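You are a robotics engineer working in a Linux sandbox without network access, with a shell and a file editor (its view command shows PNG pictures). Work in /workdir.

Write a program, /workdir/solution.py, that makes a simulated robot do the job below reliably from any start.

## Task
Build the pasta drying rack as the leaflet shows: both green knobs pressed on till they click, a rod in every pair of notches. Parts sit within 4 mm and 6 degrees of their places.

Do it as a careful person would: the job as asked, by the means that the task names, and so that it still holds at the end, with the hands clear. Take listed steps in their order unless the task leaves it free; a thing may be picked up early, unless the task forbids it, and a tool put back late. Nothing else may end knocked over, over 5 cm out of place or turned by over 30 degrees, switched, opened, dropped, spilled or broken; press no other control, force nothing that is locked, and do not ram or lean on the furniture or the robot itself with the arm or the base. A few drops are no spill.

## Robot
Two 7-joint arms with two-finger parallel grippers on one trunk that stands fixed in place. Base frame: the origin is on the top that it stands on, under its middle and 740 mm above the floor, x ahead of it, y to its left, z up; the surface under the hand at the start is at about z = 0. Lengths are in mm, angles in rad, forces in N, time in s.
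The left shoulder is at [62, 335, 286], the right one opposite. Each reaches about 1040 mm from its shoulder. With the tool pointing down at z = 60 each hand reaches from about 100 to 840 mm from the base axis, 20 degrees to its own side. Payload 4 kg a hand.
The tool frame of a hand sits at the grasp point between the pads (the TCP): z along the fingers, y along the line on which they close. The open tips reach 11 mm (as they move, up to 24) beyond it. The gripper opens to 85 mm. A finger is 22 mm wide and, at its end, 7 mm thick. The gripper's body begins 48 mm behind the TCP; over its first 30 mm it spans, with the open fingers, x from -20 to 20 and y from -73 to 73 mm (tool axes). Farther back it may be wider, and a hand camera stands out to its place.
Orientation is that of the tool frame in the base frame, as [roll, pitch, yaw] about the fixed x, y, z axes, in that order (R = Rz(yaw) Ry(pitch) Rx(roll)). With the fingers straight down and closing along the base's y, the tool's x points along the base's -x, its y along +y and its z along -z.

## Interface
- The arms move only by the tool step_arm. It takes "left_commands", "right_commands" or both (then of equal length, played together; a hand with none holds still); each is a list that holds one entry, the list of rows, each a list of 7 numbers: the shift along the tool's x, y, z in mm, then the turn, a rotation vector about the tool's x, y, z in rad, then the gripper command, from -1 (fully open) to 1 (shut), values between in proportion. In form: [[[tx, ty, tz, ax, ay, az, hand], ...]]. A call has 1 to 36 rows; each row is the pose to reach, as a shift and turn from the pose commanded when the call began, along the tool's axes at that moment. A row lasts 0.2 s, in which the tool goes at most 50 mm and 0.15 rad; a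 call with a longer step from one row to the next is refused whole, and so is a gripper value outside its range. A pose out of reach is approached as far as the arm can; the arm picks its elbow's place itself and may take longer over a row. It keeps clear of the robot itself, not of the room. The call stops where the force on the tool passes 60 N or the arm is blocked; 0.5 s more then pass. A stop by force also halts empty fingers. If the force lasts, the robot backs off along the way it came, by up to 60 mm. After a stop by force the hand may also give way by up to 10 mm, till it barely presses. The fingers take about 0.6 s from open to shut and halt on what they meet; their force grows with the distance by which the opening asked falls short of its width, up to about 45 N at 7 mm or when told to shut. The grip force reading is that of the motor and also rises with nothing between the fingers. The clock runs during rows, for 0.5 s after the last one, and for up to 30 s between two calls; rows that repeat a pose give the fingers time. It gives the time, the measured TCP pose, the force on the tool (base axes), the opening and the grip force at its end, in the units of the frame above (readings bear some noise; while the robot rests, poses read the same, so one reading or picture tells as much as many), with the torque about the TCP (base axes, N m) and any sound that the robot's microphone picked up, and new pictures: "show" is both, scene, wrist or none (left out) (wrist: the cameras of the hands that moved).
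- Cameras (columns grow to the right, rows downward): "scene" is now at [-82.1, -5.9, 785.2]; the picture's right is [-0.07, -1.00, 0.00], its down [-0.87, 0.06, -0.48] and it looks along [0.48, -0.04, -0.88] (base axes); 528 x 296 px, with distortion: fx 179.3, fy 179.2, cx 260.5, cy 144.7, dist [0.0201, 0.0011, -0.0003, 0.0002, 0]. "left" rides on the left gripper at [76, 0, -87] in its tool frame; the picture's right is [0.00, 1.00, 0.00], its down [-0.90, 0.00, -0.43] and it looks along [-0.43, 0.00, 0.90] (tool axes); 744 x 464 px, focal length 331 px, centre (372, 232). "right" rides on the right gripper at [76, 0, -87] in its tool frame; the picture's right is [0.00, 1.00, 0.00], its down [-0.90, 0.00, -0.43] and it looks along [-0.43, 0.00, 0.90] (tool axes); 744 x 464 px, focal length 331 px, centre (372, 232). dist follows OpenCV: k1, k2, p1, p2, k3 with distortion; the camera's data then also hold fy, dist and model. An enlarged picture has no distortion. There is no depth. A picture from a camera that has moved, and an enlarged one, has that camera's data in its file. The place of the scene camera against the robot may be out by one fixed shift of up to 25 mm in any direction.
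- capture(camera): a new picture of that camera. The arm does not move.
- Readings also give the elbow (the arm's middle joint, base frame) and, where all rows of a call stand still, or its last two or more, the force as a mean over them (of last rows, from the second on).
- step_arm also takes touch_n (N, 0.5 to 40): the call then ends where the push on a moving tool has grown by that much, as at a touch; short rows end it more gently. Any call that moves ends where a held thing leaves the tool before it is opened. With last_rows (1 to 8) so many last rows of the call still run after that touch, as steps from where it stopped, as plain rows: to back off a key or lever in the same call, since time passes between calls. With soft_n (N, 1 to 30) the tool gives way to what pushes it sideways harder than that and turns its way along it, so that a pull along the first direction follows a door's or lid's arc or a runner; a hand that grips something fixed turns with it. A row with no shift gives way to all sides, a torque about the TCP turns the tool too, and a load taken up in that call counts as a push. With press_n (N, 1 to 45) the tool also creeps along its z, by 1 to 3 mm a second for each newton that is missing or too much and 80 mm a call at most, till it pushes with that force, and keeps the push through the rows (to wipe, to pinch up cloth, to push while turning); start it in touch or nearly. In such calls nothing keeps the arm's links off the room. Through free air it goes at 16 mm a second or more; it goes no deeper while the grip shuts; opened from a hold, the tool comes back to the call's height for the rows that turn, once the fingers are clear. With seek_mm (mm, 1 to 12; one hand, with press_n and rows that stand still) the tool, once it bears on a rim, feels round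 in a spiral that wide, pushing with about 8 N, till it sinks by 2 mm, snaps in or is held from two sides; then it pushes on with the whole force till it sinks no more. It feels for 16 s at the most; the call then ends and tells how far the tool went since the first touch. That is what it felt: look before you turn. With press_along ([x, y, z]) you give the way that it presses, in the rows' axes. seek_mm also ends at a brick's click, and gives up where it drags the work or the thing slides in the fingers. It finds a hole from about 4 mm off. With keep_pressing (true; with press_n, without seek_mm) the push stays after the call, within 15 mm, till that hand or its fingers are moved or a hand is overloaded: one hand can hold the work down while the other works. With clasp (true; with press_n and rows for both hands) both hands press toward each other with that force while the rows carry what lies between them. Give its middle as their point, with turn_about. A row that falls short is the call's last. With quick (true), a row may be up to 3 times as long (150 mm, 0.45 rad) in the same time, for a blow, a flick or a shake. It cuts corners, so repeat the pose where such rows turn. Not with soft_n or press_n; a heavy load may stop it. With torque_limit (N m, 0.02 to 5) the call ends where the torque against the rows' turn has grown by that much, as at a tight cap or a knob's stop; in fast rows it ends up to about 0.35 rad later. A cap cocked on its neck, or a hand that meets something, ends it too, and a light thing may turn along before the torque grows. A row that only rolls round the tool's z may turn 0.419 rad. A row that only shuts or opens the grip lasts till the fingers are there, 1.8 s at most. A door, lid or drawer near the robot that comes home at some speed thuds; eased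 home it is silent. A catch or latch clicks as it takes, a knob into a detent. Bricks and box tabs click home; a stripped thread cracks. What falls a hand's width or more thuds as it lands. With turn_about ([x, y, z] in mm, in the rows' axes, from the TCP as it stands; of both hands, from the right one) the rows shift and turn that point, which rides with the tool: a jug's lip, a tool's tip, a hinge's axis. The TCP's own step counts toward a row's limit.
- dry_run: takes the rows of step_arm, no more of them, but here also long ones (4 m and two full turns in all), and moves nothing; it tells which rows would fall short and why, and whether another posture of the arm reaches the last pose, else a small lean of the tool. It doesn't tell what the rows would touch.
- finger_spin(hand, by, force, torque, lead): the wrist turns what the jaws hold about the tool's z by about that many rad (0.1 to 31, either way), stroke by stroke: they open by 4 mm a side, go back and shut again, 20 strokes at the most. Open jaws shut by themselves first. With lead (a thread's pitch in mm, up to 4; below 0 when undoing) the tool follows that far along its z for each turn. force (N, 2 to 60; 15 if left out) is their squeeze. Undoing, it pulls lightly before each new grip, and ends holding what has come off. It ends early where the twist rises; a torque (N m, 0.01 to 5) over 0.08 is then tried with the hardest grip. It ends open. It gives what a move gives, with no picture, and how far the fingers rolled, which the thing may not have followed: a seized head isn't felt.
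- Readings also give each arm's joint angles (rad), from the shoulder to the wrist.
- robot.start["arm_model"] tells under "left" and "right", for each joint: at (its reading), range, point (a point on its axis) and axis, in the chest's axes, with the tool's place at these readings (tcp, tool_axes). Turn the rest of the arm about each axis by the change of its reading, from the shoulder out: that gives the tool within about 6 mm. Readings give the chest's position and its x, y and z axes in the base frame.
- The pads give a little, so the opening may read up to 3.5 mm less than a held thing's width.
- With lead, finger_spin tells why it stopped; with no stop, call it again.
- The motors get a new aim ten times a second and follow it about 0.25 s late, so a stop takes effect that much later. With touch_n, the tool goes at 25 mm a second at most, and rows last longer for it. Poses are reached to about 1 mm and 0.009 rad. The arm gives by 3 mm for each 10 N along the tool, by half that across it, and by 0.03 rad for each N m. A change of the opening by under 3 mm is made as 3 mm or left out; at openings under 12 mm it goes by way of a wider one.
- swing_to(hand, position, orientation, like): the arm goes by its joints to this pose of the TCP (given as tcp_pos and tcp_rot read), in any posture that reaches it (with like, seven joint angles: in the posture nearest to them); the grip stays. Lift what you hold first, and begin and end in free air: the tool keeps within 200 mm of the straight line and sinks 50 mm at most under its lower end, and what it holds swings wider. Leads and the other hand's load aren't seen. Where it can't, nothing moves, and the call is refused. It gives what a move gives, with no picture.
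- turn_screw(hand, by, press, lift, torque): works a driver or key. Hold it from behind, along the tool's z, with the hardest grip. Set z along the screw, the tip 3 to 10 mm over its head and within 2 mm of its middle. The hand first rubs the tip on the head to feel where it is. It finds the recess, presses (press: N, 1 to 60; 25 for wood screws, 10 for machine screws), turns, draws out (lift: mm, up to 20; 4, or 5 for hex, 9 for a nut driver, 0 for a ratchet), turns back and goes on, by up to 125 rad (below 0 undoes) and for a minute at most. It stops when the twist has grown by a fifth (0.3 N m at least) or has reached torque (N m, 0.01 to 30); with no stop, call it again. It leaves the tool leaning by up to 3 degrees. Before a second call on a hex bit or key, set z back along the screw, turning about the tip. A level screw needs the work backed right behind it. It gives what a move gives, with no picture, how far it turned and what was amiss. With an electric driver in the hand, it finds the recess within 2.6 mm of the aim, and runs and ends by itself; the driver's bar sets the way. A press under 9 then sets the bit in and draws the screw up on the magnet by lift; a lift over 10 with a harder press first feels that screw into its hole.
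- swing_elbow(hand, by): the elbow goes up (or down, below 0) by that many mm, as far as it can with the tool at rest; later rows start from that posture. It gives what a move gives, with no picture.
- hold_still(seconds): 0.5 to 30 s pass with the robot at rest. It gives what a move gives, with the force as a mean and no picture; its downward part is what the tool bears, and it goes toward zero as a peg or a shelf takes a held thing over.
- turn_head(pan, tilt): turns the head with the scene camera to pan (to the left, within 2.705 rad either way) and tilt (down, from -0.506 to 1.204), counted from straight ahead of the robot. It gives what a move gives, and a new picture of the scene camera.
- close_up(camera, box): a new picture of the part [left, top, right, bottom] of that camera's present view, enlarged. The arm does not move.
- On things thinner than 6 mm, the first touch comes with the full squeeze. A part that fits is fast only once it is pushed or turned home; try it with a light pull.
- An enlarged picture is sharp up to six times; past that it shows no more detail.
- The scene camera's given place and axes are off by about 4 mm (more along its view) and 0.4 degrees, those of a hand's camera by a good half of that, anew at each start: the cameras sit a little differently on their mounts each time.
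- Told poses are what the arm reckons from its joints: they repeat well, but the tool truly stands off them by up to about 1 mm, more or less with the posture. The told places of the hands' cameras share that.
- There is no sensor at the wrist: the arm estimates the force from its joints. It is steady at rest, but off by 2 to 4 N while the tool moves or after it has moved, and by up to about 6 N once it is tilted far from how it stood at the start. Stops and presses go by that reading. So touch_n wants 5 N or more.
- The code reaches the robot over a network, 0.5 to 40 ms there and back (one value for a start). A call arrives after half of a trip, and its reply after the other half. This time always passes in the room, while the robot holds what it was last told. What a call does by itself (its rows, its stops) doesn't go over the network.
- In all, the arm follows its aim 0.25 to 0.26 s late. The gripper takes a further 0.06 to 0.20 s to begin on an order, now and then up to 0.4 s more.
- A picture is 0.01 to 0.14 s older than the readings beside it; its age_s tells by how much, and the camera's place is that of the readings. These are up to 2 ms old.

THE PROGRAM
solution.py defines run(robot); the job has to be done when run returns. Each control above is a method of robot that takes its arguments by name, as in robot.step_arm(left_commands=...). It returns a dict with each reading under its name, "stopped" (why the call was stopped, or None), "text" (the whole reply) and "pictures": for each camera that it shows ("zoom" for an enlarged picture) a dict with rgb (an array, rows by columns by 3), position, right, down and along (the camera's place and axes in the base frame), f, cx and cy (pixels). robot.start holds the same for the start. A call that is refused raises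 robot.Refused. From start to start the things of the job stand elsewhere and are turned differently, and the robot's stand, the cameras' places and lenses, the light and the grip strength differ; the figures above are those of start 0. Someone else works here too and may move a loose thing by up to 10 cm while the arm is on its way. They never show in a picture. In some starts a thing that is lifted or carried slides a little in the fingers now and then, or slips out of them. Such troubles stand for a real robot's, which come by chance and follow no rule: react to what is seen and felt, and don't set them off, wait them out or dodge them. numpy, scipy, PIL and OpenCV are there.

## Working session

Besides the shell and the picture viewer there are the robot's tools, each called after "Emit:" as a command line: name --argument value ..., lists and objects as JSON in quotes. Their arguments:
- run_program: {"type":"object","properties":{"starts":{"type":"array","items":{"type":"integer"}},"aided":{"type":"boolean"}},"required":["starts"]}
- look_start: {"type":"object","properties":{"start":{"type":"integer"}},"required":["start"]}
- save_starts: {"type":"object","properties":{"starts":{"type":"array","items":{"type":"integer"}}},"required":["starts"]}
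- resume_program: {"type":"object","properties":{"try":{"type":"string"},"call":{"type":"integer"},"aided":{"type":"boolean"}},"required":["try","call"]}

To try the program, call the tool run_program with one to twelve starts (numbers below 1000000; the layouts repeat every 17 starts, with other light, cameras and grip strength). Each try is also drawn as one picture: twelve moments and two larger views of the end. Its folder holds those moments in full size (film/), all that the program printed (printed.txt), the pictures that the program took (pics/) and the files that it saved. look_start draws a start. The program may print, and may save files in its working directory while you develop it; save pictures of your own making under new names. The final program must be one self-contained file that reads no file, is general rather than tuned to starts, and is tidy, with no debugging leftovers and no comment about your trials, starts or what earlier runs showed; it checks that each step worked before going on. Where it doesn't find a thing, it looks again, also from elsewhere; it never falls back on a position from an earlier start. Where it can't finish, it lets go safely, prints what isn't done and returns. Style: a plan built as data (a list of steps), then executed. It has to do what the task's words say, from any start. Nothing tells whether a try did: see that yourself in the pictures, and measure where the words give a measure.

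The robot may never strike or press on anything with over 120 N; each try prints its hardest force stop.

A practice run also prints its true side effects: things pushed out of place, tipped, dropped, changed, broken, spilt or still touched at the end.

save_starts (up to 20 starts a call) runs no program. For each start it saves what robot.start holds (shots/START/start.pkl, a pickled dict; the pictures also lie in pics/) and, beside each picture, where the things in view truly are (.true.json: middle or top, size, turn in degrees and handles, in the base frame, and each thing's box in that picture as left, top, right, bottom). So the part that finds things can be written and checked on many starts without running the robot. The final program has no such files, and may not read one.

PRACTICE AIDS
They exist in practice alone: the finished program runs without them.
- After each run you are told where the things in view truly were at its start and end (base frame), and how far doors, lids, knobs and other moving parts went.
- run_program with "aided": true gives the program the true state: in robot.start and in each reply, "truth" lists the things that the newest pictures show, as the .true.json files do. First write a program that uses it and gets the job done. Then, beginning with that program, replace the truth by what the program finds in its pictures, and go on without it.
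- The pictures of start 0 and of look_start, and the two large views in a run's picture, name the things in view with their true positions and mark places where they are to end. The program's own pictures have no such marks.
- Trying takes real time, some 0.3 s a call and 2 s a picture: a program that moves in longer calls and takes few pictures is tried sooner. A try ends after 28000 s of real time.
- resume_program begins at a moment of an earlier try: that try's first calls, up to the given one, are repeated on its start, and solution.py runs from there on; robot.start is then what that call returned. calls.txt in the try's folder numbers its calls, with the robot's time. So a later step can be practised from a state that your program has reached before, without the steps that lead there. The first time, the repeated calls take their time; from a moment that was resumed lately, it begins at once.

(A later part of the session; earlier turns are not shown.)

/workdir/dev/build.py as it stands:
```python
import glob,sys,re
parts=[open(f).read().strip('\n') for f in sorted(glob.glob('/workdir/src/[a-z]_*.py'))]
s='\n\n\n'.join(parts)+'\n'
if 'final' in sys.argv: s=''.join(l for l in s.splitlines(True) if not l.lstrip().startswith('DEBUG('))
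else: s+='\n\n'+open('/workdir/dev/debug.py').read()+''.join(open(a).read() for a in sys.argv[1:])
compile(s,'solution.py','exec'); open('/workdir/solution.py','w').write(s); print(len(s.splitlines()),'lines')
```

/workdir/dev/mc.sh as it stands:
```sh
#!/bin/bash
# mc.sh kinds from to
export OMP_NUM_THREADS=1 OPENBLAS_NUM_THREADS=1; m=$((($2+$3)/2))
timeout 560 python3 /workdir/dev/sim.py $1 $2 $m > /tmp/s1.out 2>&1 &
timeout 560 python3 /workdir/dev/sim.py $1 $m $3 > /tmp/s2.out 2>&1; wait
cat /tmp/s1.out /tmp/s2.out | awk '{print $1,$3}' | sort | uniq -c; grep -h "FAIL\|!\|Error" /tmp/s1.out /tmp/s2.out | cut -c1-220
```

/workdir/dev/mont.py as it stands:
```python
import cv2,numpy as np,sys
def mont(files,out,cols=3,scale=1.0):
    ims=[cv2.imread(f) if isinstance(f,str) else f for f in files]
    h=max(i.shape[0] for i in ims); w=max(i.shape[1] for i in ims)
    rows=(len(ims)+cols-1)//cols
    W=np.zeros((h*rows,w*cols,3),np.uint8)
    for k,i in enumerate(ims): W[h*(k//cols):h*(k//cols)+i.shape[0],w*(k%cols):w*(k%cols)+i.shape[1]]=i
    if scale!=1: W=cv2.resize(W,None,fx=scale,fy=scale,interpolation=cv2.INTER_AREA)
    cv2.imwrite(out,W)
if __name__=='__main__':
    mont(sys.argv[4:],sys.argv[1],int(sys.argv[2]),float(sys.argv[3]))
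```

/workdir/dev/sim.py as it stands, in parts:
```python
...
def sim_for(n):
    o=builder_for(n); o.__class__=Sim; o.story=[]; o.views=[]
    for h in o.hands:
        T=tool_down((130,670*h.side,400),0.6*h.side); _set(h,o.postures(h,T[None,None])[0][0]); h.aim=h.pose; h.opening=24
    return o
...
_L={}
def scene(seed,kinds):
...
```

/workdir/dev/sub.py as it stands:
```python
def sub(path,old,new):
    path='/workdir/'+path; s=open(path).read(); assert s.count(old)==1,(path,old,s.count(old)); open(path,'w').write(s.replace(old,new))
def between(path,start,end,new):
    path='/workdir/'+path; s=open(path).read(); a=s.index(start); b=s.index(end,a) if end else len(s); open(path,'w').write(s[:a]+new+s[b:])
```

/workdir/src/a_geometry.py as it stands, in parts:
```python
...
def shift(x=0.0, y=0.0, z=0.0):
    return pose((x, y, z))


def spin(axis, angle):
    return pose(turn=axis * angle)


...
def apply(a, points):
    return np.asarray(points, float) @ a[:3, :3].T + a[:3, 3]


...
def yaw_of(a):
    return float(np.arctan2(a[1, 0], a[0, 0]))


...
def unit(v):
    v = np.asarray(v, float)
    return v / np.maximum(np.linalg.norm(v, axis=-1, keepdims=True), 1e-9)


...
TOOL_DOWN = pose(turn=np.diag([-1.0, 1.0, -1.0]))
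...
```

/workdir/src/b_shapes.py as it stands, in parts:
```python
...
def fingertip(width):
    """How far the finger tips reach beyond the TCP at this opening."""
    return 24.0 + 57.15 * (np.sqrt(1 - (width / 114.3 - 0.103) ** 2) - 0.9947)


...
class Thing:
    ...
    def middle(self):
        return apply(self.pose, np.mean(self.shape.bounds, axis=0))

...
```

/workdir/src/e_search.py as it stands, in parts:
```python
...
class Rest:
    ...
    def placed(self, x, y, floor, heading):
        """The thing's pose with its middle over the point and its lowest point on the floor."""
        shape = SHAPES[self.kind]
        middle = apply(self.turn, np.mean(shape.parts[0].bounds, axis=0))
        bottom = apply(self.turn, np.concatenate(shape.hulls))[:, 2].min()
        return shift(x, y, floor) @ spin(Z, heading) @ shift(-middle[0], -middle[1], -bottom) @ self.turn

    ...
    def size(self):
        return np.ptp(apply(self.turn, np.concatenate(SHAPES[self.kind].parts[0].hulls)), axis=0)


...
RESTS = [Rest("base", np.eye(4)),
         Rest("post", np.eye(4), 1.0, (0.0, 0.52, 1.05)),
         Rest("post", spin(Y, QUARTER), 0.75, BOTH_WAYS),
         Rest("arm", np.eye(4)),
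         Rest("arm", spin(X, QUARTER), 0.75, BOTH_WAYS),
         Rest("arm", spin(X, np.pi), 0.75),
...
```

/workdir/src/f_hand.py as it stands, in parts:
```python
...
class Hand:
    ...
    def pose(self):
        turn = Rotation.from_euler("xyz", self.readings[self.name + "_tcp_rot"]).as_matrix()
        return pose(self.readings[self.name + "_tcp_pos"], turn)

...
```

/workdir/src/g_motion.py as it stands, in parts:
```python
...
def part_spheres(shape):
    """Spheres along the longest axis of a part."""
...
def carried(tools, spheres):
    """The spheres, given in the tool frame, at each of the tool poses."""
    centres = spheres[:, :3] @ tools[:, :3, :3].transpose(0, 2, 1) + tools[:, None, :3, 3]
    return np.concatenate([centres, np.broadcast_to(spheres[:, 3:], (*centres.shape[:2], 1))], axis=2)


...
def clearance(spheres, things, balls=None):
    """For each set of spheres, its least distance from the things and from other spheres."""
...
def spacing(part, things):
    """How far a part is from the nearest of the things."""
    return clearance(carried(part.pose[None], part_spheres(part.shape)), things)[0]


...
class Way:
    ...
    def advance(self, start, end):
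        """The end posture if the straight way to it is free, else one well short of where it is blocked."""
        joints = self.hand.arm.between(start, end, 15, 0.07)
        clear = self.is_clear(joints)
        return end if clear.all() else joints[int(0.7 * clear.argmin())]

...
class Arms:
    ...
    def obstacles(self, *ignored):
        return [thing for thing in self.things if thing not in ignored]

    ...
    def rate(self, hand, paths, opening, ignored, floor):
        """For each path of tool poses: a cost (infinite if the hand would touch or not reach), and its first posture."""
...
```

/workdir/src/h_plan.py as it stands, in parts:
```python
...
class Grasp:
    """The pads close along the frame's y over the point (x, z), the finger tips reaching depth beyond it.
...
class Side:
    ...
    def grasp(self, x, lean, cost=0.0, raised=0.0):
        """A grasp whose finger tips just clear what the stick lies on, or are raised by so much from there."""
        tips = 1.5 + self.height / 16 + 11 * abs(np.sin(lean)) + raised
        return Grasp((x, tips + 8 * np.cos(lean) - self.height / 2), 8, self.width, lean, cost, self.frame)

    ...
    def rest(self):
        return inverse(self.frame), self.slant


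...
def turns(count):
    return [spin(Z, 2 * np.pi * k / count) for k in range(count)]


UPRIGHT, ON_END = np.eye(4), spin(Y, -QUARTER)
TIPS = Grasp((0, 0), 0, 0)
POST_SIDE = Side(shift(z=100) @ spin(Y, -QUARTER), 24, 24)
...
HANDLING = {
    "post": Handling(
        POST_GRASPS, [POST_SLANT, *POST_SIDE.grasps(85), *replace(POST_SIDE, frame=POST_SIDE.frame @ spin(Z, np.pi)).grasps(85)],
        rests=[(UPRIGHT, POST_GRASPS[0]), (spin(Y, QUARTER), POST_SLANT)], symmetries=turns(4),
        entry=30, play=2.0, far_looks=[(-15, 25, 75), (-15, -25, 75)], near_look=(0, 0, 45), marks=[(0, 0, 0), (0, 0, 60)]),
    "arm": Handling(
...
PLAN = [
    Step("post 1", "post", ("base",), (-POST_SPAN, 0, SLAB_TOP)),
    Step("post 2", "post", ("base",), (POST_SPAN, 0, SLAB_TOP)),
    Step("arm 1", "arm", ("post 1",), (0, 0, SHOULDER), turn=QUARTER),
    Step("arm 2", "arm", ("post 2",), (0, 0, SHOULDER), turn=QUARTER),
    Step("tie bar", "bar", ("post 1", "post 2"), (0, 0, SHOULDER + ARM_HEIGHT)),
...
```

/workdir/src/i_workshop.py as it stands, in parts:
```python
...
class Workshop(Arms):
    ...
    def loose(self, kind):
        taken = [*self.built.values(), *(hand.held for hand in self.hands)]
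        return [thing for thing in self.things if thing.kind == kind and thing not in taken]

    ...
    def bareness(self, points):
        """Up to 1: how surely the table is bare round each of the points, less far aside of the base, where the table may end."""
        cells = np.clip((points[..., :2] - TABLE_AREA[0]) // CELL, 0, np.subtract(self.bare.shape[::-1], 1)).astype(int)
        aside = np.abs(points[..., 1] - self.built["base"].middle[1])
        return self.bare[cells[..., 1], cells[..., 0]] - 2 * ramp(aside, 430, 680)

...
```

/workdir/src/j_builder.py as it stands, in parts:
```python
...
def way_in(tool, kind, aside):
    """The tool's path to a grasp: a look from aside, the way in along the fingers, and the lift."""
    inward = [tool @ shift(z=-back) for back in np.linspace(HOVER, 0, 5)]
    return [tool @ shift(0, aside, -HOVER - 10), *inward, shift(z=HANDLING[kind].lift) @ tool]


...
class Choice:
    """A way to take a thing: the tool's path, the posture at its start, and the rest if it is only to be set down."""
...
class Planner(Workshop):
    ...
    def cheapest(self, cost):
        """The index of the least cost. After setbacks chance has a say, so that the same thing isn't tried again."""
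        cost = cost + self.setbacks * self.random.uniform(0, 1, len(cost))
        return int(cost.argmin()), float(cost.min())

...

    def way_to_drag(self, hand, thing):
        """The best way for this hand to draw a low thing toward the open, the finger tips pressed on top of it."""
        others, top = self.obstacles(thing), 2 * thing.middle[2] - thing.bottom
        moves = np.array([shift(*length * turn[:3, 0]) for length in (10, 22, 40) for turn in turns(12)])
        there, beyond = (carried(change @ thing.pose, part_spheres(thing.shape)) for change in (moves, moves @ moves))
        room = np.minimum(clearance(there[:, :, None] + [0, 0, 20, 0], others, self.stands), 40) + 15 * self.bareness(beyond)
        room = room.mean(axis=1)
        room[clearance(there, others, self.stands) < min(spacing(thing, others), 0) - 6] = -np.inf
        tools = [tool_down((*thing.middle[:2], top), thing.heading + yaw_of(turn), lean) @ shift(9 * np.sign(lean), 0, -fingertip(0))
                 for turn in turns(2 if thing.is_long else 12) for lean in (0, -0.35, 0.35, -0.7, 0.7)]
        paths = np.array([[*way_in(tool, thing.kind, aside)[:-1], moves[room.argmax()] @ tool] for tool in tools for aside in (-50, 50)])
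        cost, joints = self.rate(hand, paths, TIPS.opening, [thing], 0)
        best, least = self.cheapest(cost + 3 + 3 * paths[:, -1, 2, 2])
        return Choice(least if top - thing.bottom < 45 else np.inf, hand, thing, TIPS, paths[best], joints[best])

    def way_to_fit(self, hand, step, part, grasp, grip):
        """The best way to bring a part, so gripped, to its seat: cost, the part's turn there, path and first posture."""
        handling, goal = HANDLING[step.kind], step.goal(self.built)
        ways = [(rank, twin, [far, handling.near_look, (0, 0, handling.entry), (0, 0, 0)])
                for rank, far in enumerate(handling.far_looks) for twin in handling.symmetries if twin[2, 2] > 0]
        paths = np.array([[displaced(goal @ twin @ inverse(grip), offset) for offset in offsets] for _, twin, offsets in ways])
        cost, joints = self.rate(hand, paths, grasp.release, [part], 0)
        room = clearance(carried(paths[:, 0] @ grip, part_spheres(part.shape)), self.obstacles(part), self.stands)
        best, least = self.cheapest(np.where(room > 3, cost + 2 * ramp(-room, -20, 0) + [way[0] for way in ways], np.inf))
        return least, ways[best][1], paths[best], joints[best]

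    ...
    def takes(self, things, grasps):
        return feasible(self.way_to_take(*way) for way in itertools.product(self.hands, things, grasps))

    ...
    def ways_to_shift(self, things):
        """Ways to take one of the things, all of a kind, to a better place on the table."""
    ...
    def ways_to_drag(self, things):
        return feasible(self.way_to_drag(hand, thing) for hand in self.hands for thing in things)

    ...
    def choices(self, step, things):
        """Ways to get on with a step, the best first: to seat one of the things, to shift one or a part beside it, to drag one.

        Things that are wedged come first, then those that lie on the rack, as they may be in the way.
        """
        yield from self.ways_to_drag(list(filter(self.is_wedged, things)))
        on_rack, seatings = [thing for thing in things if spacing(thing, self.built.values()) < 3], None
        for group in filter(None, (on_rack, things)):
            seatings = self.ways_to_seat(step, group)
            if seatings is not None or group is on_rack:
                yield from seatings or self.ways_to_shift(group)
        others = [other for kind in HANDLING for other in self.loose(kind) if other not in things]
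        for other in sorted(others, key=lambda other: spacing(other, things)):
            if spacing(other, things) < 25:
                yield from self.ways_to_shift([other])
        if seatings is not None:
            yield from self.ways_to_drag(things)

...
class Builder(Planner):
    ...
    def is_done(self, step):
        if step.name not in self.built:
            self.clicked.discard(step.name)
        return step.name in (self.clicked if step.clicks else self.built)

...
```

```bash
cd /workdir && cat dev/sim.py; cat dev/sub.py
```

```text
# kinematic stand-in for the robot: no vision, no contact
exec(open('/workdir/dev/offlib.py').read())
def _set(h,q):
    T=h.arm.forward(q[None])[0][0]; r=h.readings
    r[h.name+'_joint angles']=q.tolist(); r[h.name+'_tcp_pos']=T[:3,3].tolist(); r[h.name+'_tcp_rot']=Rotation.from_matrix(T[:3,:3]).as_euler('xyz').tolist()
def _call(h,control,**a):
    q=h.joints
    if control=='step_arm':
        for row in a[h.name+'_commands'][0]:
            j,ok=h.arm.polish((h.aim@pose(row[:3],row[3:6]))[None],q[None],rounds=5)
            if not ok[0] or min((j[0]-h.arm.low).min(),(h.arm.high-j[0]).min())<0: break
            q=j[0]
        h.readings[h.name+'_width']=max(h.opening,getattr(h,'simw',0) if h.opening==0 else 0)
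    if control=='swing_to':
        q=h.arm.polish(pose(a['position'],Rotation.from_euler('xyz',a['orientation']).as_matrix())[None],np.array([a['like']]),rounds=10)[0][0]
    _set(h,q); return {'text':'','stopped':None}
Hand.call=_call
class Sim(Builder):
    def look(self,*a,**k): return []
    def examine(self,choice):
        self.park(self.other(choice.hand)); choice.hand.opening=choice.grasp.opening; choice.hand.simw=choice.grasp.width
        for k in (0,1): self.travel(choice.hand,choice.path[k],None if k else choice.joints,list(choice.path[k+1:]))
        self.story.append(f'{choice.hand.name[0]}:{choice.grasp.point[0]:.0f},{choice.grasp.point[1]:.0f},{choice.grasp.lean:.2f}')
    def measure_grip(self,hand,views): hand.held.pose=hand.pose@hand.grip
    def measure_mates(self,*a): pass
    def press_home(self,hand,step): self.clicked.add(step.name)
    def confirm(self,hand,step,part): part.pose=step.goal(self.built); self.built[step.name]=part
def sim_for(n):
    o=builder_for(n); o.__class__=Sim; o.story=[]; o.views=[]
    for h in o.hands:
        T=tool_down((130,670*h.side,400),0.6*h.side); _set(h,o.postures(h,T[None,None])[0][0]); h.aim=h.pose; h.opening=24
    return o
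import copy
_L={}
def scene(seed,kinds):
    r=np.random.default_rng(seed); n=int(r.integers(17))
    if n not in _L: _L[n]=sim_for(n)
    b=copy.deepcopy(_L[n]); kind=kinds[seed%len(kinds)]
    ks=[i for i,s in enumerate(PLAN) if s.kind==kind]; advance(b,ks[-1]); step=PLAN[ks[-1]]
    th=b.loose(kind)[0]; rests=[x for x in RESTS if x.kind==kind and x.odds>0.5]
    if kind=='post': rests=rests[1:]
    rest=rests[r.integers(len(rests))]; by=b.built['base'].pose[1,3]
    while True:
        th.pose=rest.placed(r.uniform(90,545),by+r.uniform(-330,330),0,r.uniform(-np.pi,np.pi))
        sp=carried(th.pose[None],part_spheres(th.shape))
        if clearance(sp,b.obstacles(th),b.stands)[0]>-2 and sp[0,:,0].min()>-20 and sp[0,:,0].max()<545: break
    return b,step,th,n,RESTS.index(rest)
def trial(seed,kinds):
    b,step,th,n,ri=scene(seed,kinds); t0=time.time(); start=th.middle.round().astype(int).tolist(); hd=np.degrees(th.heading); errs=0
    for go in range(8):
        try: b.carry_out(step)
        except Trouble as e:
            b.story.append('!'+str(e)); b.setbacks+=1; errs+=1; b.back_off()
            for h in b.hands:
                with suppress(Trouble): b.park(h)
            if errs>=3 or 'can be taken' in str(e): break
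        if b.is_done(step): break
    print('OK  ' if b.is_done(step) else 'FAIL',seed,step.kind,'rest',ri,'layout',n,start,f'{hd:.0f} {time.time()-t0:.0f}s',' '.join(b.story),flush=True)
def lean_scene(seed,kinds):
    """a long part with its foot on the table, leaning on the rack"""
    r=np.random.default_rng(seed); n=int(r.integers(17))
    if n not in _L: _L[n]=sim_for(n)
    b=copy.deepcopy(_L[n]); kind=kinds[seed%len(kinds)]
    ks=[i for i,s in enumerate(PLAN) if s.kind==kind]; k=ks[r.integers(len(ks))]; advance(b,k); step=PLAN[k]
    th=b.loose(kind)[0]; rests=[x for x in RESTS if x.kind==kind and x.size[0]>100]; rest=rests[r.integers(len(rests))]
    base=b.built['base']; L=rest.size[0]
    while True:
        foot=np.r_[base.pose[:2,3]+r.uniform(-260,260,2),rest.size[2]/2]; hd=r.uniform(-np.pi,np.pi)
        if not 60<foot[0]<545: continue
        def at(el):
            ax=np.array([np.cos(hd)*np.cos(el),np.sin(hd)*np.cos(el),np.sin(el)])
            return frame_along(foot+ax*L/2,ax)@rest.placed(0,0,-rest.size[2]/2,flip)
        flip=rest.headings[r.integers(len(rest.headings))]
        for el in np.arange(1.45,0,-0.02):
            th.pose=at(el); sp=carried(th.pose[None],part_spheres(th.shape))
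            if clearance(sp,list(b.built.values()))[0]<-1.5: break
        if 0.08<el<1.35 and clearance(sp,[o for o in b.obstacles(th) if o not in b.built.values()],b.stands)[0]>0: break
    if len(b.loose(kind))>1:
        for o in b.loose(kind)[1:]: b.things.remove(o)
    return b,step,th,n,f'{RESTS.index(rest)} el {np.degrees(el):.0f}'
if os.environ.get('LEAN'): scene=lean_scene
if __name__=='__main__':
    kinds=sys.argv[1].split(',')
    for seed in (range(int(sys.argv[2]),int(sys.argv[3])) if sys.argv[2]!='s' else map(int,sys.argv[3:])): trial(seed,kinds)
def sub(path,old,new):
    path='/workdir/'+path; s=open(path).read(); assert s.count(old)==1,(path,old,s.count(old)); open(path,'w').write(s.replace(old,new))
def between(path,start,end,new):
    path='/workdir/'+path; s=open(path).read(); a=s.index(start); b=s.index(end,a) if end else len(s); open(path,'w').write(s[:a]+new+s[b:])
```

```bash
cd /workdir && python3 - <<'E'
exec(open('dev/sub.py').read())
sub('dev/sim.py',"if os.environ.get('LEAN'): scene=lean_scene",'''def snug_scene(seed,kinds):
    """a part on the table against the slab"""
    r=np.random.default_rng(seed); n=seed%17
    if n not in _L: _L[n]=sim_for(n)
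    b=copy.deepcopy(_L[n]); kind=kinds[seed%len(kinds)]
    ks=[i for i,s in enumerate(PLAN) if s.kind==kind]; k=ks[r.integers(len(ks))]; advance(b,k); step=PLAN[k]
    th=b.loose(kind)[0]; rests=[x for x in RESTS if x.kind==kind and x.odds>0.5 and x.size[2]<40]; rest=rests[r.integers(len(rests))]
    for o in b.loose(kind)[1:]: b.things.remove(o)
    base=b.built['base']
    while True:
        side=r.choice([-1,1]); along=r.normal(0,45) if th.is_long else r.uniform(-135,135); g=r.uniform(0,4)
        p=apply(base.pose,(along,side*(65+rest.size[1]/2+g),0))
        th.pose=rest.placed(p[0],p[1],0,yaw_of(base.pose)+np.pi*r.integers(2))
        sp=carried(th.pose[None],part_spheres(th.shape))
        if clearance(sp,b.obstacles(th,base),b.stands)[0]>-2: break
    return b,step,th,n,f'{RESTS.index(rest)} k {k} along {along:.0f} gap {g:.1f}'
if os.environ.get('LEAN'): scene=lean_scene
if os.environ.get('SNUG'): scene=snug_scene''')
sub('dev/sim.py',"    print('OK  ' if b.is_done(step)","    print('OK  ' if b.is_done(step)") 
sub('dev/sim.py',"self.story.append(f'{choice.hand.name[0]}:{choice.grasp.point[0]:.0f}","self.story.append(('DRAG' if choice.grasp is TIPS else '')+f'{choice.hand.name[0]}:{choice.grasp.point[0]:.0f}")
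E
python3 dev/build.py; head -5 dev/lib.py; SNUG=1 bash dev/mc.sh rod 0 34; cat /tmp/s1.out /tmp/s2.out | cut -c1-200
```

```text
2404 lines
import glob, pickle, time, sys, json, os
for _f in sorted(glob.glob('/workdir/src/[a-y]_*.py')): exec(compile(open(_f).read(),_f,'exec'))
np.set_printoptions(precision=3,suppress=True,linewidth=200)
sys.path.insert(0,'/workdir/dev')
from mont import mont
     26 FAIL rod
      8 OK rod
FAIL 0 rod rest 12 k 12 along -6 gap 0.2 layout 0 [236, -84, 6] 95 6s !no rod is seen that can be taken to its seat
FAIL 2 rod rest 12 k 12 along -24 gap 3.3 layout 2 [400, 7, 6] 97 5s !no rod is seen that can be taken to its seat
FAIL 4 rod rest 12 k 11 along -8 gap 3.9 layout 4 [269, -28, 6] -101 5s !no rod is seen that can be taken to its seat
FAIL 5 rod rest 12 k 11 along -60 gap 2.1 layout 5 [223, 66, 6] -146 5s !no rod is seen that can be taken to its seat
FAIL 6 rod rest 12 k 9 along 80 gap 1.5 layout 6 [235, -14, 6] -9 5s !no rod is seen that can be taken to its seat
FAIL 7 rod rest 12 k 12 along 13 gap 3.1 layout 7 [290, -47, 6] -2 5s !no rod is seen that can be taken to its seat
FAIL 8 rod rest 12 k 11 along -60 gap 1.3 layout 8 [306, -93, 6] -168 5s !no rod is seen that can be taken to its seat
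FAIL 9 rod rest 12 k 9 along 11 gap 2.4 layout 9 [293, 75, 6] -175 5s !no rod is seen that can be taken to its seat
FAIL 10 rod rest 12 k 11 along -33 gap 3.3 layout 10 [237, 0, 6] 179 5s !no rod is seen that can be taken to its seat
FAIL 12 rod rest 12 k 10 along 47 gap 0.8 layout 12 [384, -91, 6] 12 6s !no rod is seen that can be taken to its seat
FAIL 14 rod rest 12 k 7 along -44 gap 2.8 layout 14 [266, -68, 6] 4 5s !no rod is seen that can be taken to its seat
FAIL 16 rod rest 12 k 10 along 28 gap 0.4 layout 16 [317, 319, 6] -175 6s !no rod is seen that can be taken to its seat
FAIL 17 rod rest 12 k 11 along 15 gap 2.2 layout 0 [232, -63, 6] -85 5s !no rod is seen that can be taken to its seat
FAIL 18 rod rest 12 k 12 along -51 gap 1.1 layout 1 [351, -273, 6] 39 5s !no rod is seen that can be taken to its seat
FAIL 20 rod rest 12 k 12 along 19 gap 0.3 layout 3 [337, 113, 6] 22 5s !no rod is seen that can be taken to its seat
FAIL 23 rod rest 12 k 7 along 10 gap 0.5 layout 6 [305, -23, 6] -9 6s !no rod is seen that can be taken to its seat
FAIL 24 rod rest 12 k 9 along 15 gap 2.3 layout 7 [292, 101, 6] 178 6s !no rod is seen that can be taken to its seat
FAIL 25 rod rest 12 k 10 along -0 gap 0.9 layout 8 [365, -80, 6] -168 6s !no rod is seen that can be taken to its seat
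FAIL 26 rod rest 12 k 12 along -136 gap 0.3 layout 9 [160, -83, 6] 5 5s !no rod is seen that can be taken to its seat
FAIL 27 rod rest 12 k 7 along 35 gap 0.5 layout 10 [304, -4, 6] 179 6s !no rod is seen that can be taken to its seat
FAIL 28 rod rest 12 k 10 along 6 gap 3.1 layout 11 [231, -91, 6] -79 6s !no rod is seen that can be taken to its seat
FAIL 29 rod rest 12 k 12 along 2 gap 2.1 layout 12 [340, -101, 6] -168 7s !no rod is seen that can be taken to its seat
FAIL 30 rod rest 12 k 7 along 33 gap 0.4 layout 13 [421, -7, 6] -90 6s !no rod is seen that can be taken to its seat
FAIL 31 rod rest 12 k 10 along 12 gap 2.7 layout 14 [322, -64, 6] 4 6s !no rod is seen that can be taken to its seat
FAIL 32 rod rest 12 k 12 along 34 gap 1.5 layout 15 [388, -39, 6] 31 7s !no rod is seen that can be taken to its seat
FAIL 33 rod rest 12 k 12 along -25 gap 3.6 layout 16 [275, 169, 6] 5 6s !no rod is seen that can be taken to its seat
FAIL 0 rod rest 12 k 12 along -6 gap 0.2 layout 0 [236, -84, 6] 95 6s !no rod is seen that can be taken to its seat
OK   1 rod rest 12 k 9 along 37 gap 0.6 layout 1 [328, -106, 6] -141 12s r:-115,8,-0.40 r:-70,0,0.00
FAIL 2 rod rest 12 k 12 along -24 gap 3.3 layout 2 [400, 7, 6] 97 5s !no rod is seen that can be taken to its seat
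OK   3 rod rest 12 k 11 along -115 gap 3.2 layout 3 [268, -72, 6] -158 14s l:-50,0,-0.30
FAIL 4 rod rest 12 k 11 along -8 gap 3.9 layout 4 [269, -28, 6] -101 5s !no rod is seen that can be taken to its seat
FAIL 5 rod rest 12 k 11 along -60 gap 2.1 layout 5 [223, 66, 6] -146 5s !no rod is seen that can be taken to its seat
FAIL 6 rod rest 12 k 9 along 80 gap 1.5 layout 6 [235, -14, 6] -9 5s !no rod is seen that can be taken to its seat
FAIL 7 rod rest 12 k 12 along 13 gap 3.1 layout 7 [290, -47, 6] -2 5s !no rod is seen that can be taken to its seat
FAIL 8 rod rest 12 k 11 along -60 gap 1.3 layout 8 [306, -93, 6] -168 5s !no rod is seen that can be taken to its seat
FAIL 9 rod rest 12 k 9 along 11 gap 2.4 layout 9 [293, 75, 6] -175 5s !no rod is seen that can be taken to its seat
FAIL 10 rod rest 12 k 11 along -33 gap 3.3 layout 10 [237, 0, 6] 179 5s !no rod is seen that can be taken to its seat
OK   11 rod rest 12 k 7 along 61 gap 2.4 layout 11 [365, -8, 6] -79 11s r:-115,8,-0.40 r:-50,0,0.00
FAIL 12 rod rest 12 k 10 along 47 gap 0.8 layout 12 [384, -91, 6] 12 6s !no rod is seen that can be taken to its seat
OK   13 rod rest 12 k 12 along -139 gap 3.2 layout 13 [275, -179, 6] -90 19s l:-70,0,0.00
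FAIL 14 rod rest 12 k 7 along -44 gap 2.8 layout 14 [266, -68, 6] 4 5s !no rod is seen that can be taken to its seat
OK   15 rod rest 12 k 12 along 35 gap 1.4 layout 15 [314, 86, 6] 31 14s l:-115,8,-0.40 r:-50,0,0.00
FAIL 16 rod rest 12 k 10 along 28 gap 0.4 layout 16 [317, 319, 6] -175 6s !no rod is seen that can be taken to its seat
FAIL 17 rod rest 12 k 11 along 15 gap 2.2 layout 0 [232, -63, 6] -85 5s !no rod is seen that can be taken to its seat
FAIL 18 rod rest 12 k 12 along -51 gap 1.1 layout 1 [351, -273, 6] 39 5s !no rod is seen that can be taken to its seat
OK   19 rod rest 12 k 10 along 45 gap 1.1 layout 2 [389, 75, 6] -83 49s l:-115,8,-0.40 l:-70,0,0.00
FAIL 20 rod rest 12 k 12 along 19 gap 0.3 layout 3 [337, 113, 6] 22 5s !no rod is seen that can be taken to its seat
OK   21 rod rest 12 k 8 along 68 gap 2.8 layout 4 [284, 47, 6] 79 11s r:-115,4,0.00 r:-50,0,0.00
OK   22 rod rest 12 k 11 along -54 gap 0.4 layout 5 [308, -51, 6] 34 44s l:-115,8,-0.40 l:-70,0,0.00
FAIL 23 rod rest 12 k 7 along 10 gap 0.5 layout 6 [305, -23, 6] -9 6s !no rod is seen that can be taken to its seat
FAIL 24 rod rest 12 k 9 along 15 gap 2.3 layout 7 [292, 101, 6] 178 6s !no rod is seen that can be taken to its seat
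FAIL 25 rod rest 12 k 10 along -0 gap 0.9 layout 8 [365, -80, 6] -168 6s !no rod is seen that can be taken to its seat
FAIL 26 rod rest 12 k 12 along -136 gap 0.3 layout 9 [160, -83, 6] 5 5s !no rod is seen that can be taken to its seat
FAIL 27 rod rest 12 k 7 along 35 gap 0.5 layout 10 [304, -4, 6] 179 6s !no rod is seen that can be taken to its seat
FAIL 28 rod rest 12 k 10 along 6 gap 3.1 layout 11 [231, -91, 6] -79 6s !no rod is seen that can be taken to its seat
FAIL 29 rod rest 12 k 12 along 2 gap 2.1 layout 12 [340, -101, 6] -168 7s !no rod is seen that can be taken to its seat
FAIL 30 rod rest 12 k 7 along 33 gap 0.4 layout 13 [421, -7, 6] -90 6s !no rod is seen that can be taken to its seat
FAIL 31 rod rest 12 k 10 along 12 gap 2.7 layout 14 [322, -64, 6] 4 6s !no rod is seen that can be taken to its seat
FAIL 32 rod rest 12 k 12 along 34 gap 1.5 layout 15 [388, -39, 6] 31 7s !no rod is seen that can be taken to its seat
FAIL 33 rod rest 12 k 12 along -25 gap 3.6 layout 16 [275, 169, 6] 5 6s !no rod is seen that can be taken to its seat
```

```bash
cd /workdir && python3 - <<'E'
exec(open('dev/sub.py').read())
between('src/j_builder.py','    def way_to_drag(self, hand, thing):','    def way_to_fit(','''    def gains(self, thing, moves):
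        """How much more room each move gives the thing; minus infinity where it would run into something."""
        others, moves = self.obstacles(thing), np.array([np.eye(4), *moves])
        there, beyond = (carried(change @ thing.pose, part_spheres(thing.shape)) for change in (moves, moves @ moves))
        room = np.minimum(clearance(there[:, :, None] + [0, 0, 20, 0], others, self.stands), 40) + 15 * self.bareness(beyond)
        free = clearance(there, others, self.stands) > min(spacing(thing, others), 0) - 6
        return np.where(free, (room - room[0]).mean(axis=1), -np.inf)[1:]

    def way_to_drag(self, hand, thing):
        """The best way for this hand to draw a low thing toward the open, the finger tips pressed on top of it.

        A long one may also be drawn lengthwise, by its middle or its end, the fingers tilted away from what it lies against.
        """
        frame, half = shift(*thing.middle) @ spin(Z, thing.heading), thing.middle[2] - thing.bottom
        moves = [shift(*length * turn[:3, 0]) for length in (10, 22, 40) for turn in turns(12)]
        holds = [(moves[self.gains(thing, moves).argmax()], frame @ shift(z=half))]
        holds += [(shift(*40 * end * frame[:3, 0]), frame @ shift(x=along * end) @ spin(X, tilt) @ shift(0, -6 * np.sign(tilt), half))
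                  for end in (-1, 1) for along in (0, 110) for tilt in (0, -0.35, 0.35, -0.55, 0.55) if thing.is_long]
        tips = [turn @ TOOL_DOWN @ spin(Y, lean) @ shift(9 * np.sign(lean), 0, -fingertip(0))
                for turn in turns(4 if thing.is_long else 12) for lean in (0, -0.35, 0.35, -0.7, 0.7)]
        paths = np.array([[*way_in(spot @ tip, thing.kind, aside)[:-1], move @ spot @ tip]
                          for move, spot in holds for tip in tips for aside in (-50, 50)])
        gains = np.repeat(self.gains(thing, [move for move, _ in holds]), 2 * len(tips))
        cost, joints = self.rate(hand, paths, TIPS.opening, [thing], 0)
        best, least = self.cheapest(np.where(gains > -1, cost + 3 * paths[:, -1, 2, 2] - gains / 5, np.inf))
        return Choice(least if thing.middle[2] + half < 60 else np.inf, hand, thing, TIPS, paths[best], joints[best])

''')
sub('src/h_plan.py','TIPS = Grasp((0, 0), 0, 0)','TIPS = Grasp((0, 0), 0, 0, spare=7)')
sub('src/j_builder.py','''                yield from seatings or self.ways_to_shift(group)
''','''                yield from seatings or self.ways_to_shift(group)
            if group is on_rack:
                yield from self.ways_to_drag(group)
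''')
E
SNUG=1 bash dev/mc.sh rod 0 34 | head -3; cat /tmp/s1.out /tmp/s2.out | cut -c1-220
```

```text
      8 FAIL rod
     17 OK rod
FAIL 5 rod rest 12 k 11 along -60 gap 2.1 layout 5 [223, 66, 6] -146 52s DRAGl:0,0,0.00 DRAGl:0,0,0.00 DRAGl:0,0,0.00 DRAGl:0,0,0.00 DRAGl:0,0,0.00 DRAGl:0,0,0.00 DRAGl:0,0,0.00 DRAGl:0,0,0.00
OK   0 rod rest 12 k 12 along -6 gap 0.2 layout 0 [236, -84, 6] 95 65s DRAGl:0,0,0.00 DRAGr:0,0,0.00 l:-115,4,0.00 l:-50,0,0.00
OK   1 rod rest 12 k 9 along 37 gap 0.6 layout 1 [328, -106, 6] -141 15s r:-115,8,-0.40 r:-70,0,0.00
OK   2 rod rest 12 k 12 along -24 gap 3.3 layout 2 [400, 7, 6] 97 74s DRAGl:0,0,0.00 DRAGl:0,0,0.00 l:-115,8,-0.40 l:-70,0,0.00
OK   3 rod rest 12 k 11 along -115 gap 3.2 layout 3 [268, -72, 6] -158 18s l:-50,0,-0.30
OK   4 rod rest 12 k 11 along -8 gap 3.9 layout 4 [269, -28, 6] -101 76s DRAGl:0,0,0.00 DRAGl:0,0,0.00 l:-115,4,0.00 l:-50,0,0.30
FAIL 5 rod rest 12 k 11 along -60 gap 2.1 layout 5 [223, 66, 6] -146 52s DRAGl:0,0,0.00 DRAGl:0,0,0.00 DRAGl:0,0,0.00 DRAGl:0,0,0.00 DRAGl:0,0,0.00 DRAGl:0,0,0.00 DRAGl:0,0,0.00 DRAGl:0,0,0.00
FAIL 6 rod rest 12 k 9 along 80 gap 1.5 layout 6 [235, -14, 6] -9 23s DRAGl:0,0,0.00 !no rod is seen that can be taken to its seat
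FAIL 7 rod rest 12 k 12 along 13 gap 3.1 layout 7 [290, -47, 6] -2 43s DRAGl:0,0,0.00 DRAGl:0,0,0.00 DRAGl:0,0,0.00 !no rod is seen that can be taken to its seat
OK   8 rod rest 12 k 11 along -60 gap 1.3 layout 8 [306, -93, 6] -168 32s DRAGl:0,0,0.00 l:-115,4,0.00 l:-50,0,0.00
FAIL 9 rod rest 12 k 9 along 11 gap 2.4 layout 9 [293, 75, 6] -175 27s DRAGr:0,0,0.00 DRAGl:0,0,0.00 !no rod is seen that can be taken to its seat
FAIL 10 rod rest 12 k 11 along -33 gap 3.3 layout 10 [237, 0, 6] 179 26s DRAGr:0,0,0.00 !no rod is seen that can be taken to its seat
OK   11 rod rest 12 k 7 along 61 gap 2.4 layout 11 [365, -8, 6] -79 15s r:-115,8,-0.40 r:-50,0,0.00
FAIL 12 rod rest 12 k 10 along 47 gap 0.8 layout 12 [384, -91, 6] 12 13s !no rod is seen that can be taken to its seat
OK   13 rod rest 12 k 12 along -139 gap 3.2 layout 13 [275, -179, 6] -90 19s l:-70,0,0.00
OK   17 rod rest 12 k 11 along 15 gap 2.2 layout 0 [232, -63, 6] -85 30s DRAGl:0,0,0.00 r:-115,8,-0.40 r:-50,0,0.00
OK   18 rod rest 12 k 12 along -51 gap 1.1 layout 1 [351, -273, 6] 39 76s DRAGr:0,0,0.00 DRAGr:0,0,0.00 DRAGr:0,0,0.00 DRAGr:0,0,0.00 r:115,10,0.75 r:-50,0,0.00
OK   19 rod rest 12 k 10 along 45 gap 1.1 layout 2 [389, 75, 6] -83 60s l:-115,8,-0.40 l:-70,0,0.00
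OK   20 rod rest 12 k 12 along 19 gap 0.3 layout 3 [337, 113, 6] 22 49s DRAGr:0,0,0.00 DRAGl:0,0,0.00 DRAGl:0,0,0.00 DRAGl:0,0,0.00 DRAGl:0,0,0.00 l:-50,0,0.00
OK   21 rod rest 12 k 8 along 68 gap 2.8 layout 4 [284, 47, 6] 79 13s r:-115,4,0.00 r:-50,0,0.00
OK   22 rod rest 12 k 11 along -54 gap 0.4 layout 5 [308, -51, 6] 34 46s l:-115,8,-0.40 l:-70,0,0.00
FAIL 23 rod rest 12 k 7 along 10 gap 0.5 layout 6 [305, -23, 6] -9 31s DRAGl:0,0,0.00 DRAGl:0,0,0.00 DRAGl:0,0,0.00 !no rod is seen that can be taken to its seat
OK   24 rod rest 12 k 9 along 15 gap 2.3 layout 7 [292, 101, 6] 178 48s DRAGr:0,0,0.00 DRAGr:0,0,0.00 r:-115,4,0.00 r:-70,0,0.00
OK   25 rod rest 12 k 10 along -0 gap 0.9 layout 8 [365, -80, 6] -168 58s DRAGl:0,0,0.00 l:-115,8,-0.40 r:-50,0,0.00
FAIL 26 rod rest 12 k 12 along -136 gap 0.3 layout 9 [160, -83, 6] 5 68s DRAGl:0,0,0.00 DRAGr:0,0,0.00 DRAGl:0,0,0.00 DRAGl:0,0,0.00 !no rod is seen that can be taken to its seat
OK   27 rod rest 12 k 7 along 35 gap 0.5 layout 10 [304, -4, 6] 179 52s DRAGr:0,0,0.00 DRAGr:0,0,0.00 DRAGr:0,0,0.00 DRAGl:0,0,0.00 r:-50,0,-0.30 r:-50,0,0.00
```

```bash
cd /workdir && cat > /tmp/t1.py <<'E'
import os; os.environ['SNUG']='1'
_a=__import__('sys').argv; __name__='x'
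exec(open('/workdir/dev/sim.py').read())
for seed in map(int,_a[1:]):
    b,step,th,n,ri=scene(seed,['rod']); base=b.built['base']
    print('seed',seed,ri,'base',base.middle.round(),round(np.degrees(yaw_of(base.pose))))
    p0=th.pose.copy(); ax=unit(th.axis); ax=ax*np.sign(ax[0]); out=unit((th.middle-base.middle)*[1,1,0]-ax*((th.middle-base.middle)@ax))
    for side in (0,20,60):
        row=[]
        for d in (-160,-120,-80,-40,0,40,80,120):
            th.pose=shift(*ax*d+out*side)@p0
            if spacing(th,[o for o in b.obstacles(th) if o is not base])<-3 or clearance(carried(th.pose[None],part_spheres(th.shape)),[],b.stands)[0]<0: row.append('  x '); continue
            H=HANDLING['rod']; t=b.takes([th],H.grasps+H.shifts)
            row.append(f'{t[0].cost:4.0f}' if t else '  - ')
        print('   side',side,' '.join(row),flush=True)
E
export OMP_NUM_THREADS=1 OPENBLAS_NUM_THREADS=1; (timeout 500 python3 /tmp/t1.py 5 6 7 9 > /tmp/a.out 2>&1 &) ; timeout 500 python3 /tmp/t1.py 10 12 23 26 > /tmp/b.out 2>&1; sleep 5; cat /tmp/a.out /tmp/b.out
```

```text
seed 5 12 k 11 along -60 gap 2.1 base [313.  38.  26.] 34
   side 0   -    -    -    -    -    -    -     3
   side 20   x    x    x    -    -    -     7    3
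   side 60   x    x    x    x    -    -     4    3
seed 6 12 k 9 along 80 gap 1.5 base [326.  46.  26.] 171
   side 0   x    x    x    -    -    -    -    - 
   side 20   x    x    x    -    -    -    -    - 
   side 60   x    x    x     9    5    3   -     3
seed 7 12 k 12 along 13 gap 3.1 base [306.  27.  26.] 178
   side 0   x    x    -    -    -    -    -    x 
   side 20   -    -    -    -    -    -    -    x 
   side 60    4    2    4   -    -    -     5   x 
seed 9 12 k 9 along 11 gap 2.4 base [289.   1.  26.] 5
   side 0   x    -    -    -    -    -    -    x 
   side 20   -    -    -    -    -    -     6   x 
   side 60    4    5    4    4   -     7    4   x 
seed 10 12 k 11 along -33 gap 3.3 base [268. -75.  26.] -1
   side 0   x    x    x    -    -    -    -    x 
   side 20   x    x    x    -    -    -    -    x 
   side 60   -    -    -    -    -    -    -    x 
seed 12 12 k 10 along 47 gap 0.8 base [323. -30.  26.] 12
   side 0    2   -    -    -    -    x    x    x 
   side 20    2   -     6   -    -    x    x    x 
   side 60   -    -    -    -    -    x    x    x 
seed 23 12 k 7 along 10 gap 0.5 base [326.  46.  26.] 171
   side 0   x    -    -    -    -    -    -    x 
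   side 20   x    x    -    -    -    -    -    x 
   side 60   x     6    4   -    -     5    5   x 
seed 26 12 k 12 along -136 gap 0.3 base [289.   1.  26.] 5
   side 0   -    -    -    -     5   -    -    - 
   side 20    2    5    2    3    3    2   -    - 
   side 60    3    6    2    4    4    2   -    - 
```

```bash
cd /workdir && ls && wc -l src/*.py && diff -r src src_bak_030 | head -300
```

```text
dev
pics
runs
shots
solution.py
src
src_bak_021
src_bak_023
src_bak_026
src_bak_027
src_bak_030
start0
    95 src/a_geometry.py
   235 src/b_shapes.py
    94 src/c_kinematics.py
   330 src/d_vision.py
   242 src/e_search.py
   154 src/f_hand.py
   290 src/g_motion.py
   185 src/h_plan.py
   174 src/i_workshop.py
   499 src/j_builder.py
    39 src/z_run.py
  2337 total
diff -r src/h_plan.py src_bak_030/h_plan.py
101c101
< TIPS = Grasp((0, 0), 0, 0, spare=7)
---
> TIPS = Grasp((0, 0), 0, 0)
diff -r src/j_builder.py src_bak_030/j_builder.py
73,75c73,76
<     def gains(self, thing, moves):
<         """How much more room each move gives the thing; minus infinity where it would run into something."""
<         others, moves = self.obstacles(thing), np.array([np.eye(4), *moves])
---
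>     def way_to_drag(self, hand, thing):
>         """The best way for this hand to draw a low thing toward the open, the finger tips pressed on top of it."""
>         others, top = self.obstacles(thing), 2 * thing.middle[2] - thing.bottom
>         moves = np.array([shift(*length * turn[:3, 0]) for length in (10, 22, 40) for turn in turns(12)])
78,95c79,83
<         free = clearance(there, others, self.stands) > min(spacing(thing, others), 0) - 6
<         return np.where(free, (room - room[0]).mean(axis=1), -np.inf)[1:]
< 
<     def way_to_drag(self, hand, thing):
<         """The best way for this hand to draw a low thing toward the open, the finger tips pressed on top of it.
< 
<         A long one may also be drawn lengthwise, by its middle or its end, the fingers tilted away from what it lies against.
<         """
<         frame, half = shift(*thing.middle) @ spin(Z, thing.heading), thing.middle[2] - thing.bottom
<         moves = [shift(*length * turn[:3, 0]) for length in (10, 22, 40) for turn in turns(12)]
<         holds = [(moves[self.gains(thing, moves).argmax()], frame @ shift(z=half))]
<         holds += [(shift(*40 * end * frame[:3, 0]), frame @ shift(x=along * end) @ spin(X, tilt) @ shift(0, -6 * np.sign(tilt), half))
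<                   for end in (-1, 1) for along in (0, 110) for tilt in (0, -0.35, 0.35, -0.55, 0.55) if thing.is_long]
<         tips = [turn @ TOOL_DOWN @ spin(Y, lean) @ shift(9 * np.sign(lean), 0, -fingertip(0))
<                 for turn in turns(4 if thing.is_long else 12) for lean in (0, -0.35, 0.35, -0.7, 0.7)]
<         paths = np.array([[*way_in(spot @ tip, thing.kind, aside)[:-1], move @ spot @ tip]
<                           for move, spot in holds for tip in tips for aside in (-50, 50)])
<         gains = np.repeat(self.gains(thing, [move for move, _ in holds]), 2 * len(tips))
---
>         room = room.mean(axis=1)
>         room[clearance(there, others, self.stands) < min(spacing(thing, others), 0) - 6] = -np.inf
>         tools = [tool_down((*thing.middle[:2], top), thing.heading + yaw_of(turn), lean) @ shift(9 * np.sign(lean), 0, -fingertip(0))
>                  for turn in turns(2 if thing.is_long else 12) for lean in (0, -0.35, 0.35, -0.7, 0.7)]
>         paths = np.array([[*way_in(tool, thing.kind, aside)[:-1], moves[room.argmax()] @ tool] for tool in tools for aside in (-50, 50)])
97,98c85,86
<         best, least = self.cheapest(np.where(gains > -1, cost + 3 * paths[:, -1, 2, 2] - gains / 5, np.inf))
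<         return Choice(least if thing.middle[2] + half < 60 else np.inf, hand, thing, TIPS, paths[best], joints[best])
---
>         best, least = self.cheapest(cost + 3 + 3 * paths[:, -1, 2, 2])
>         return Choice(least if top - thing.bottom < 45 else np.inf, hand, thing, TIPS, paths[best], joints[best])
185,186d172
<             if group is on_rack:
<                 yield from self.ways_to_drag(group)
```

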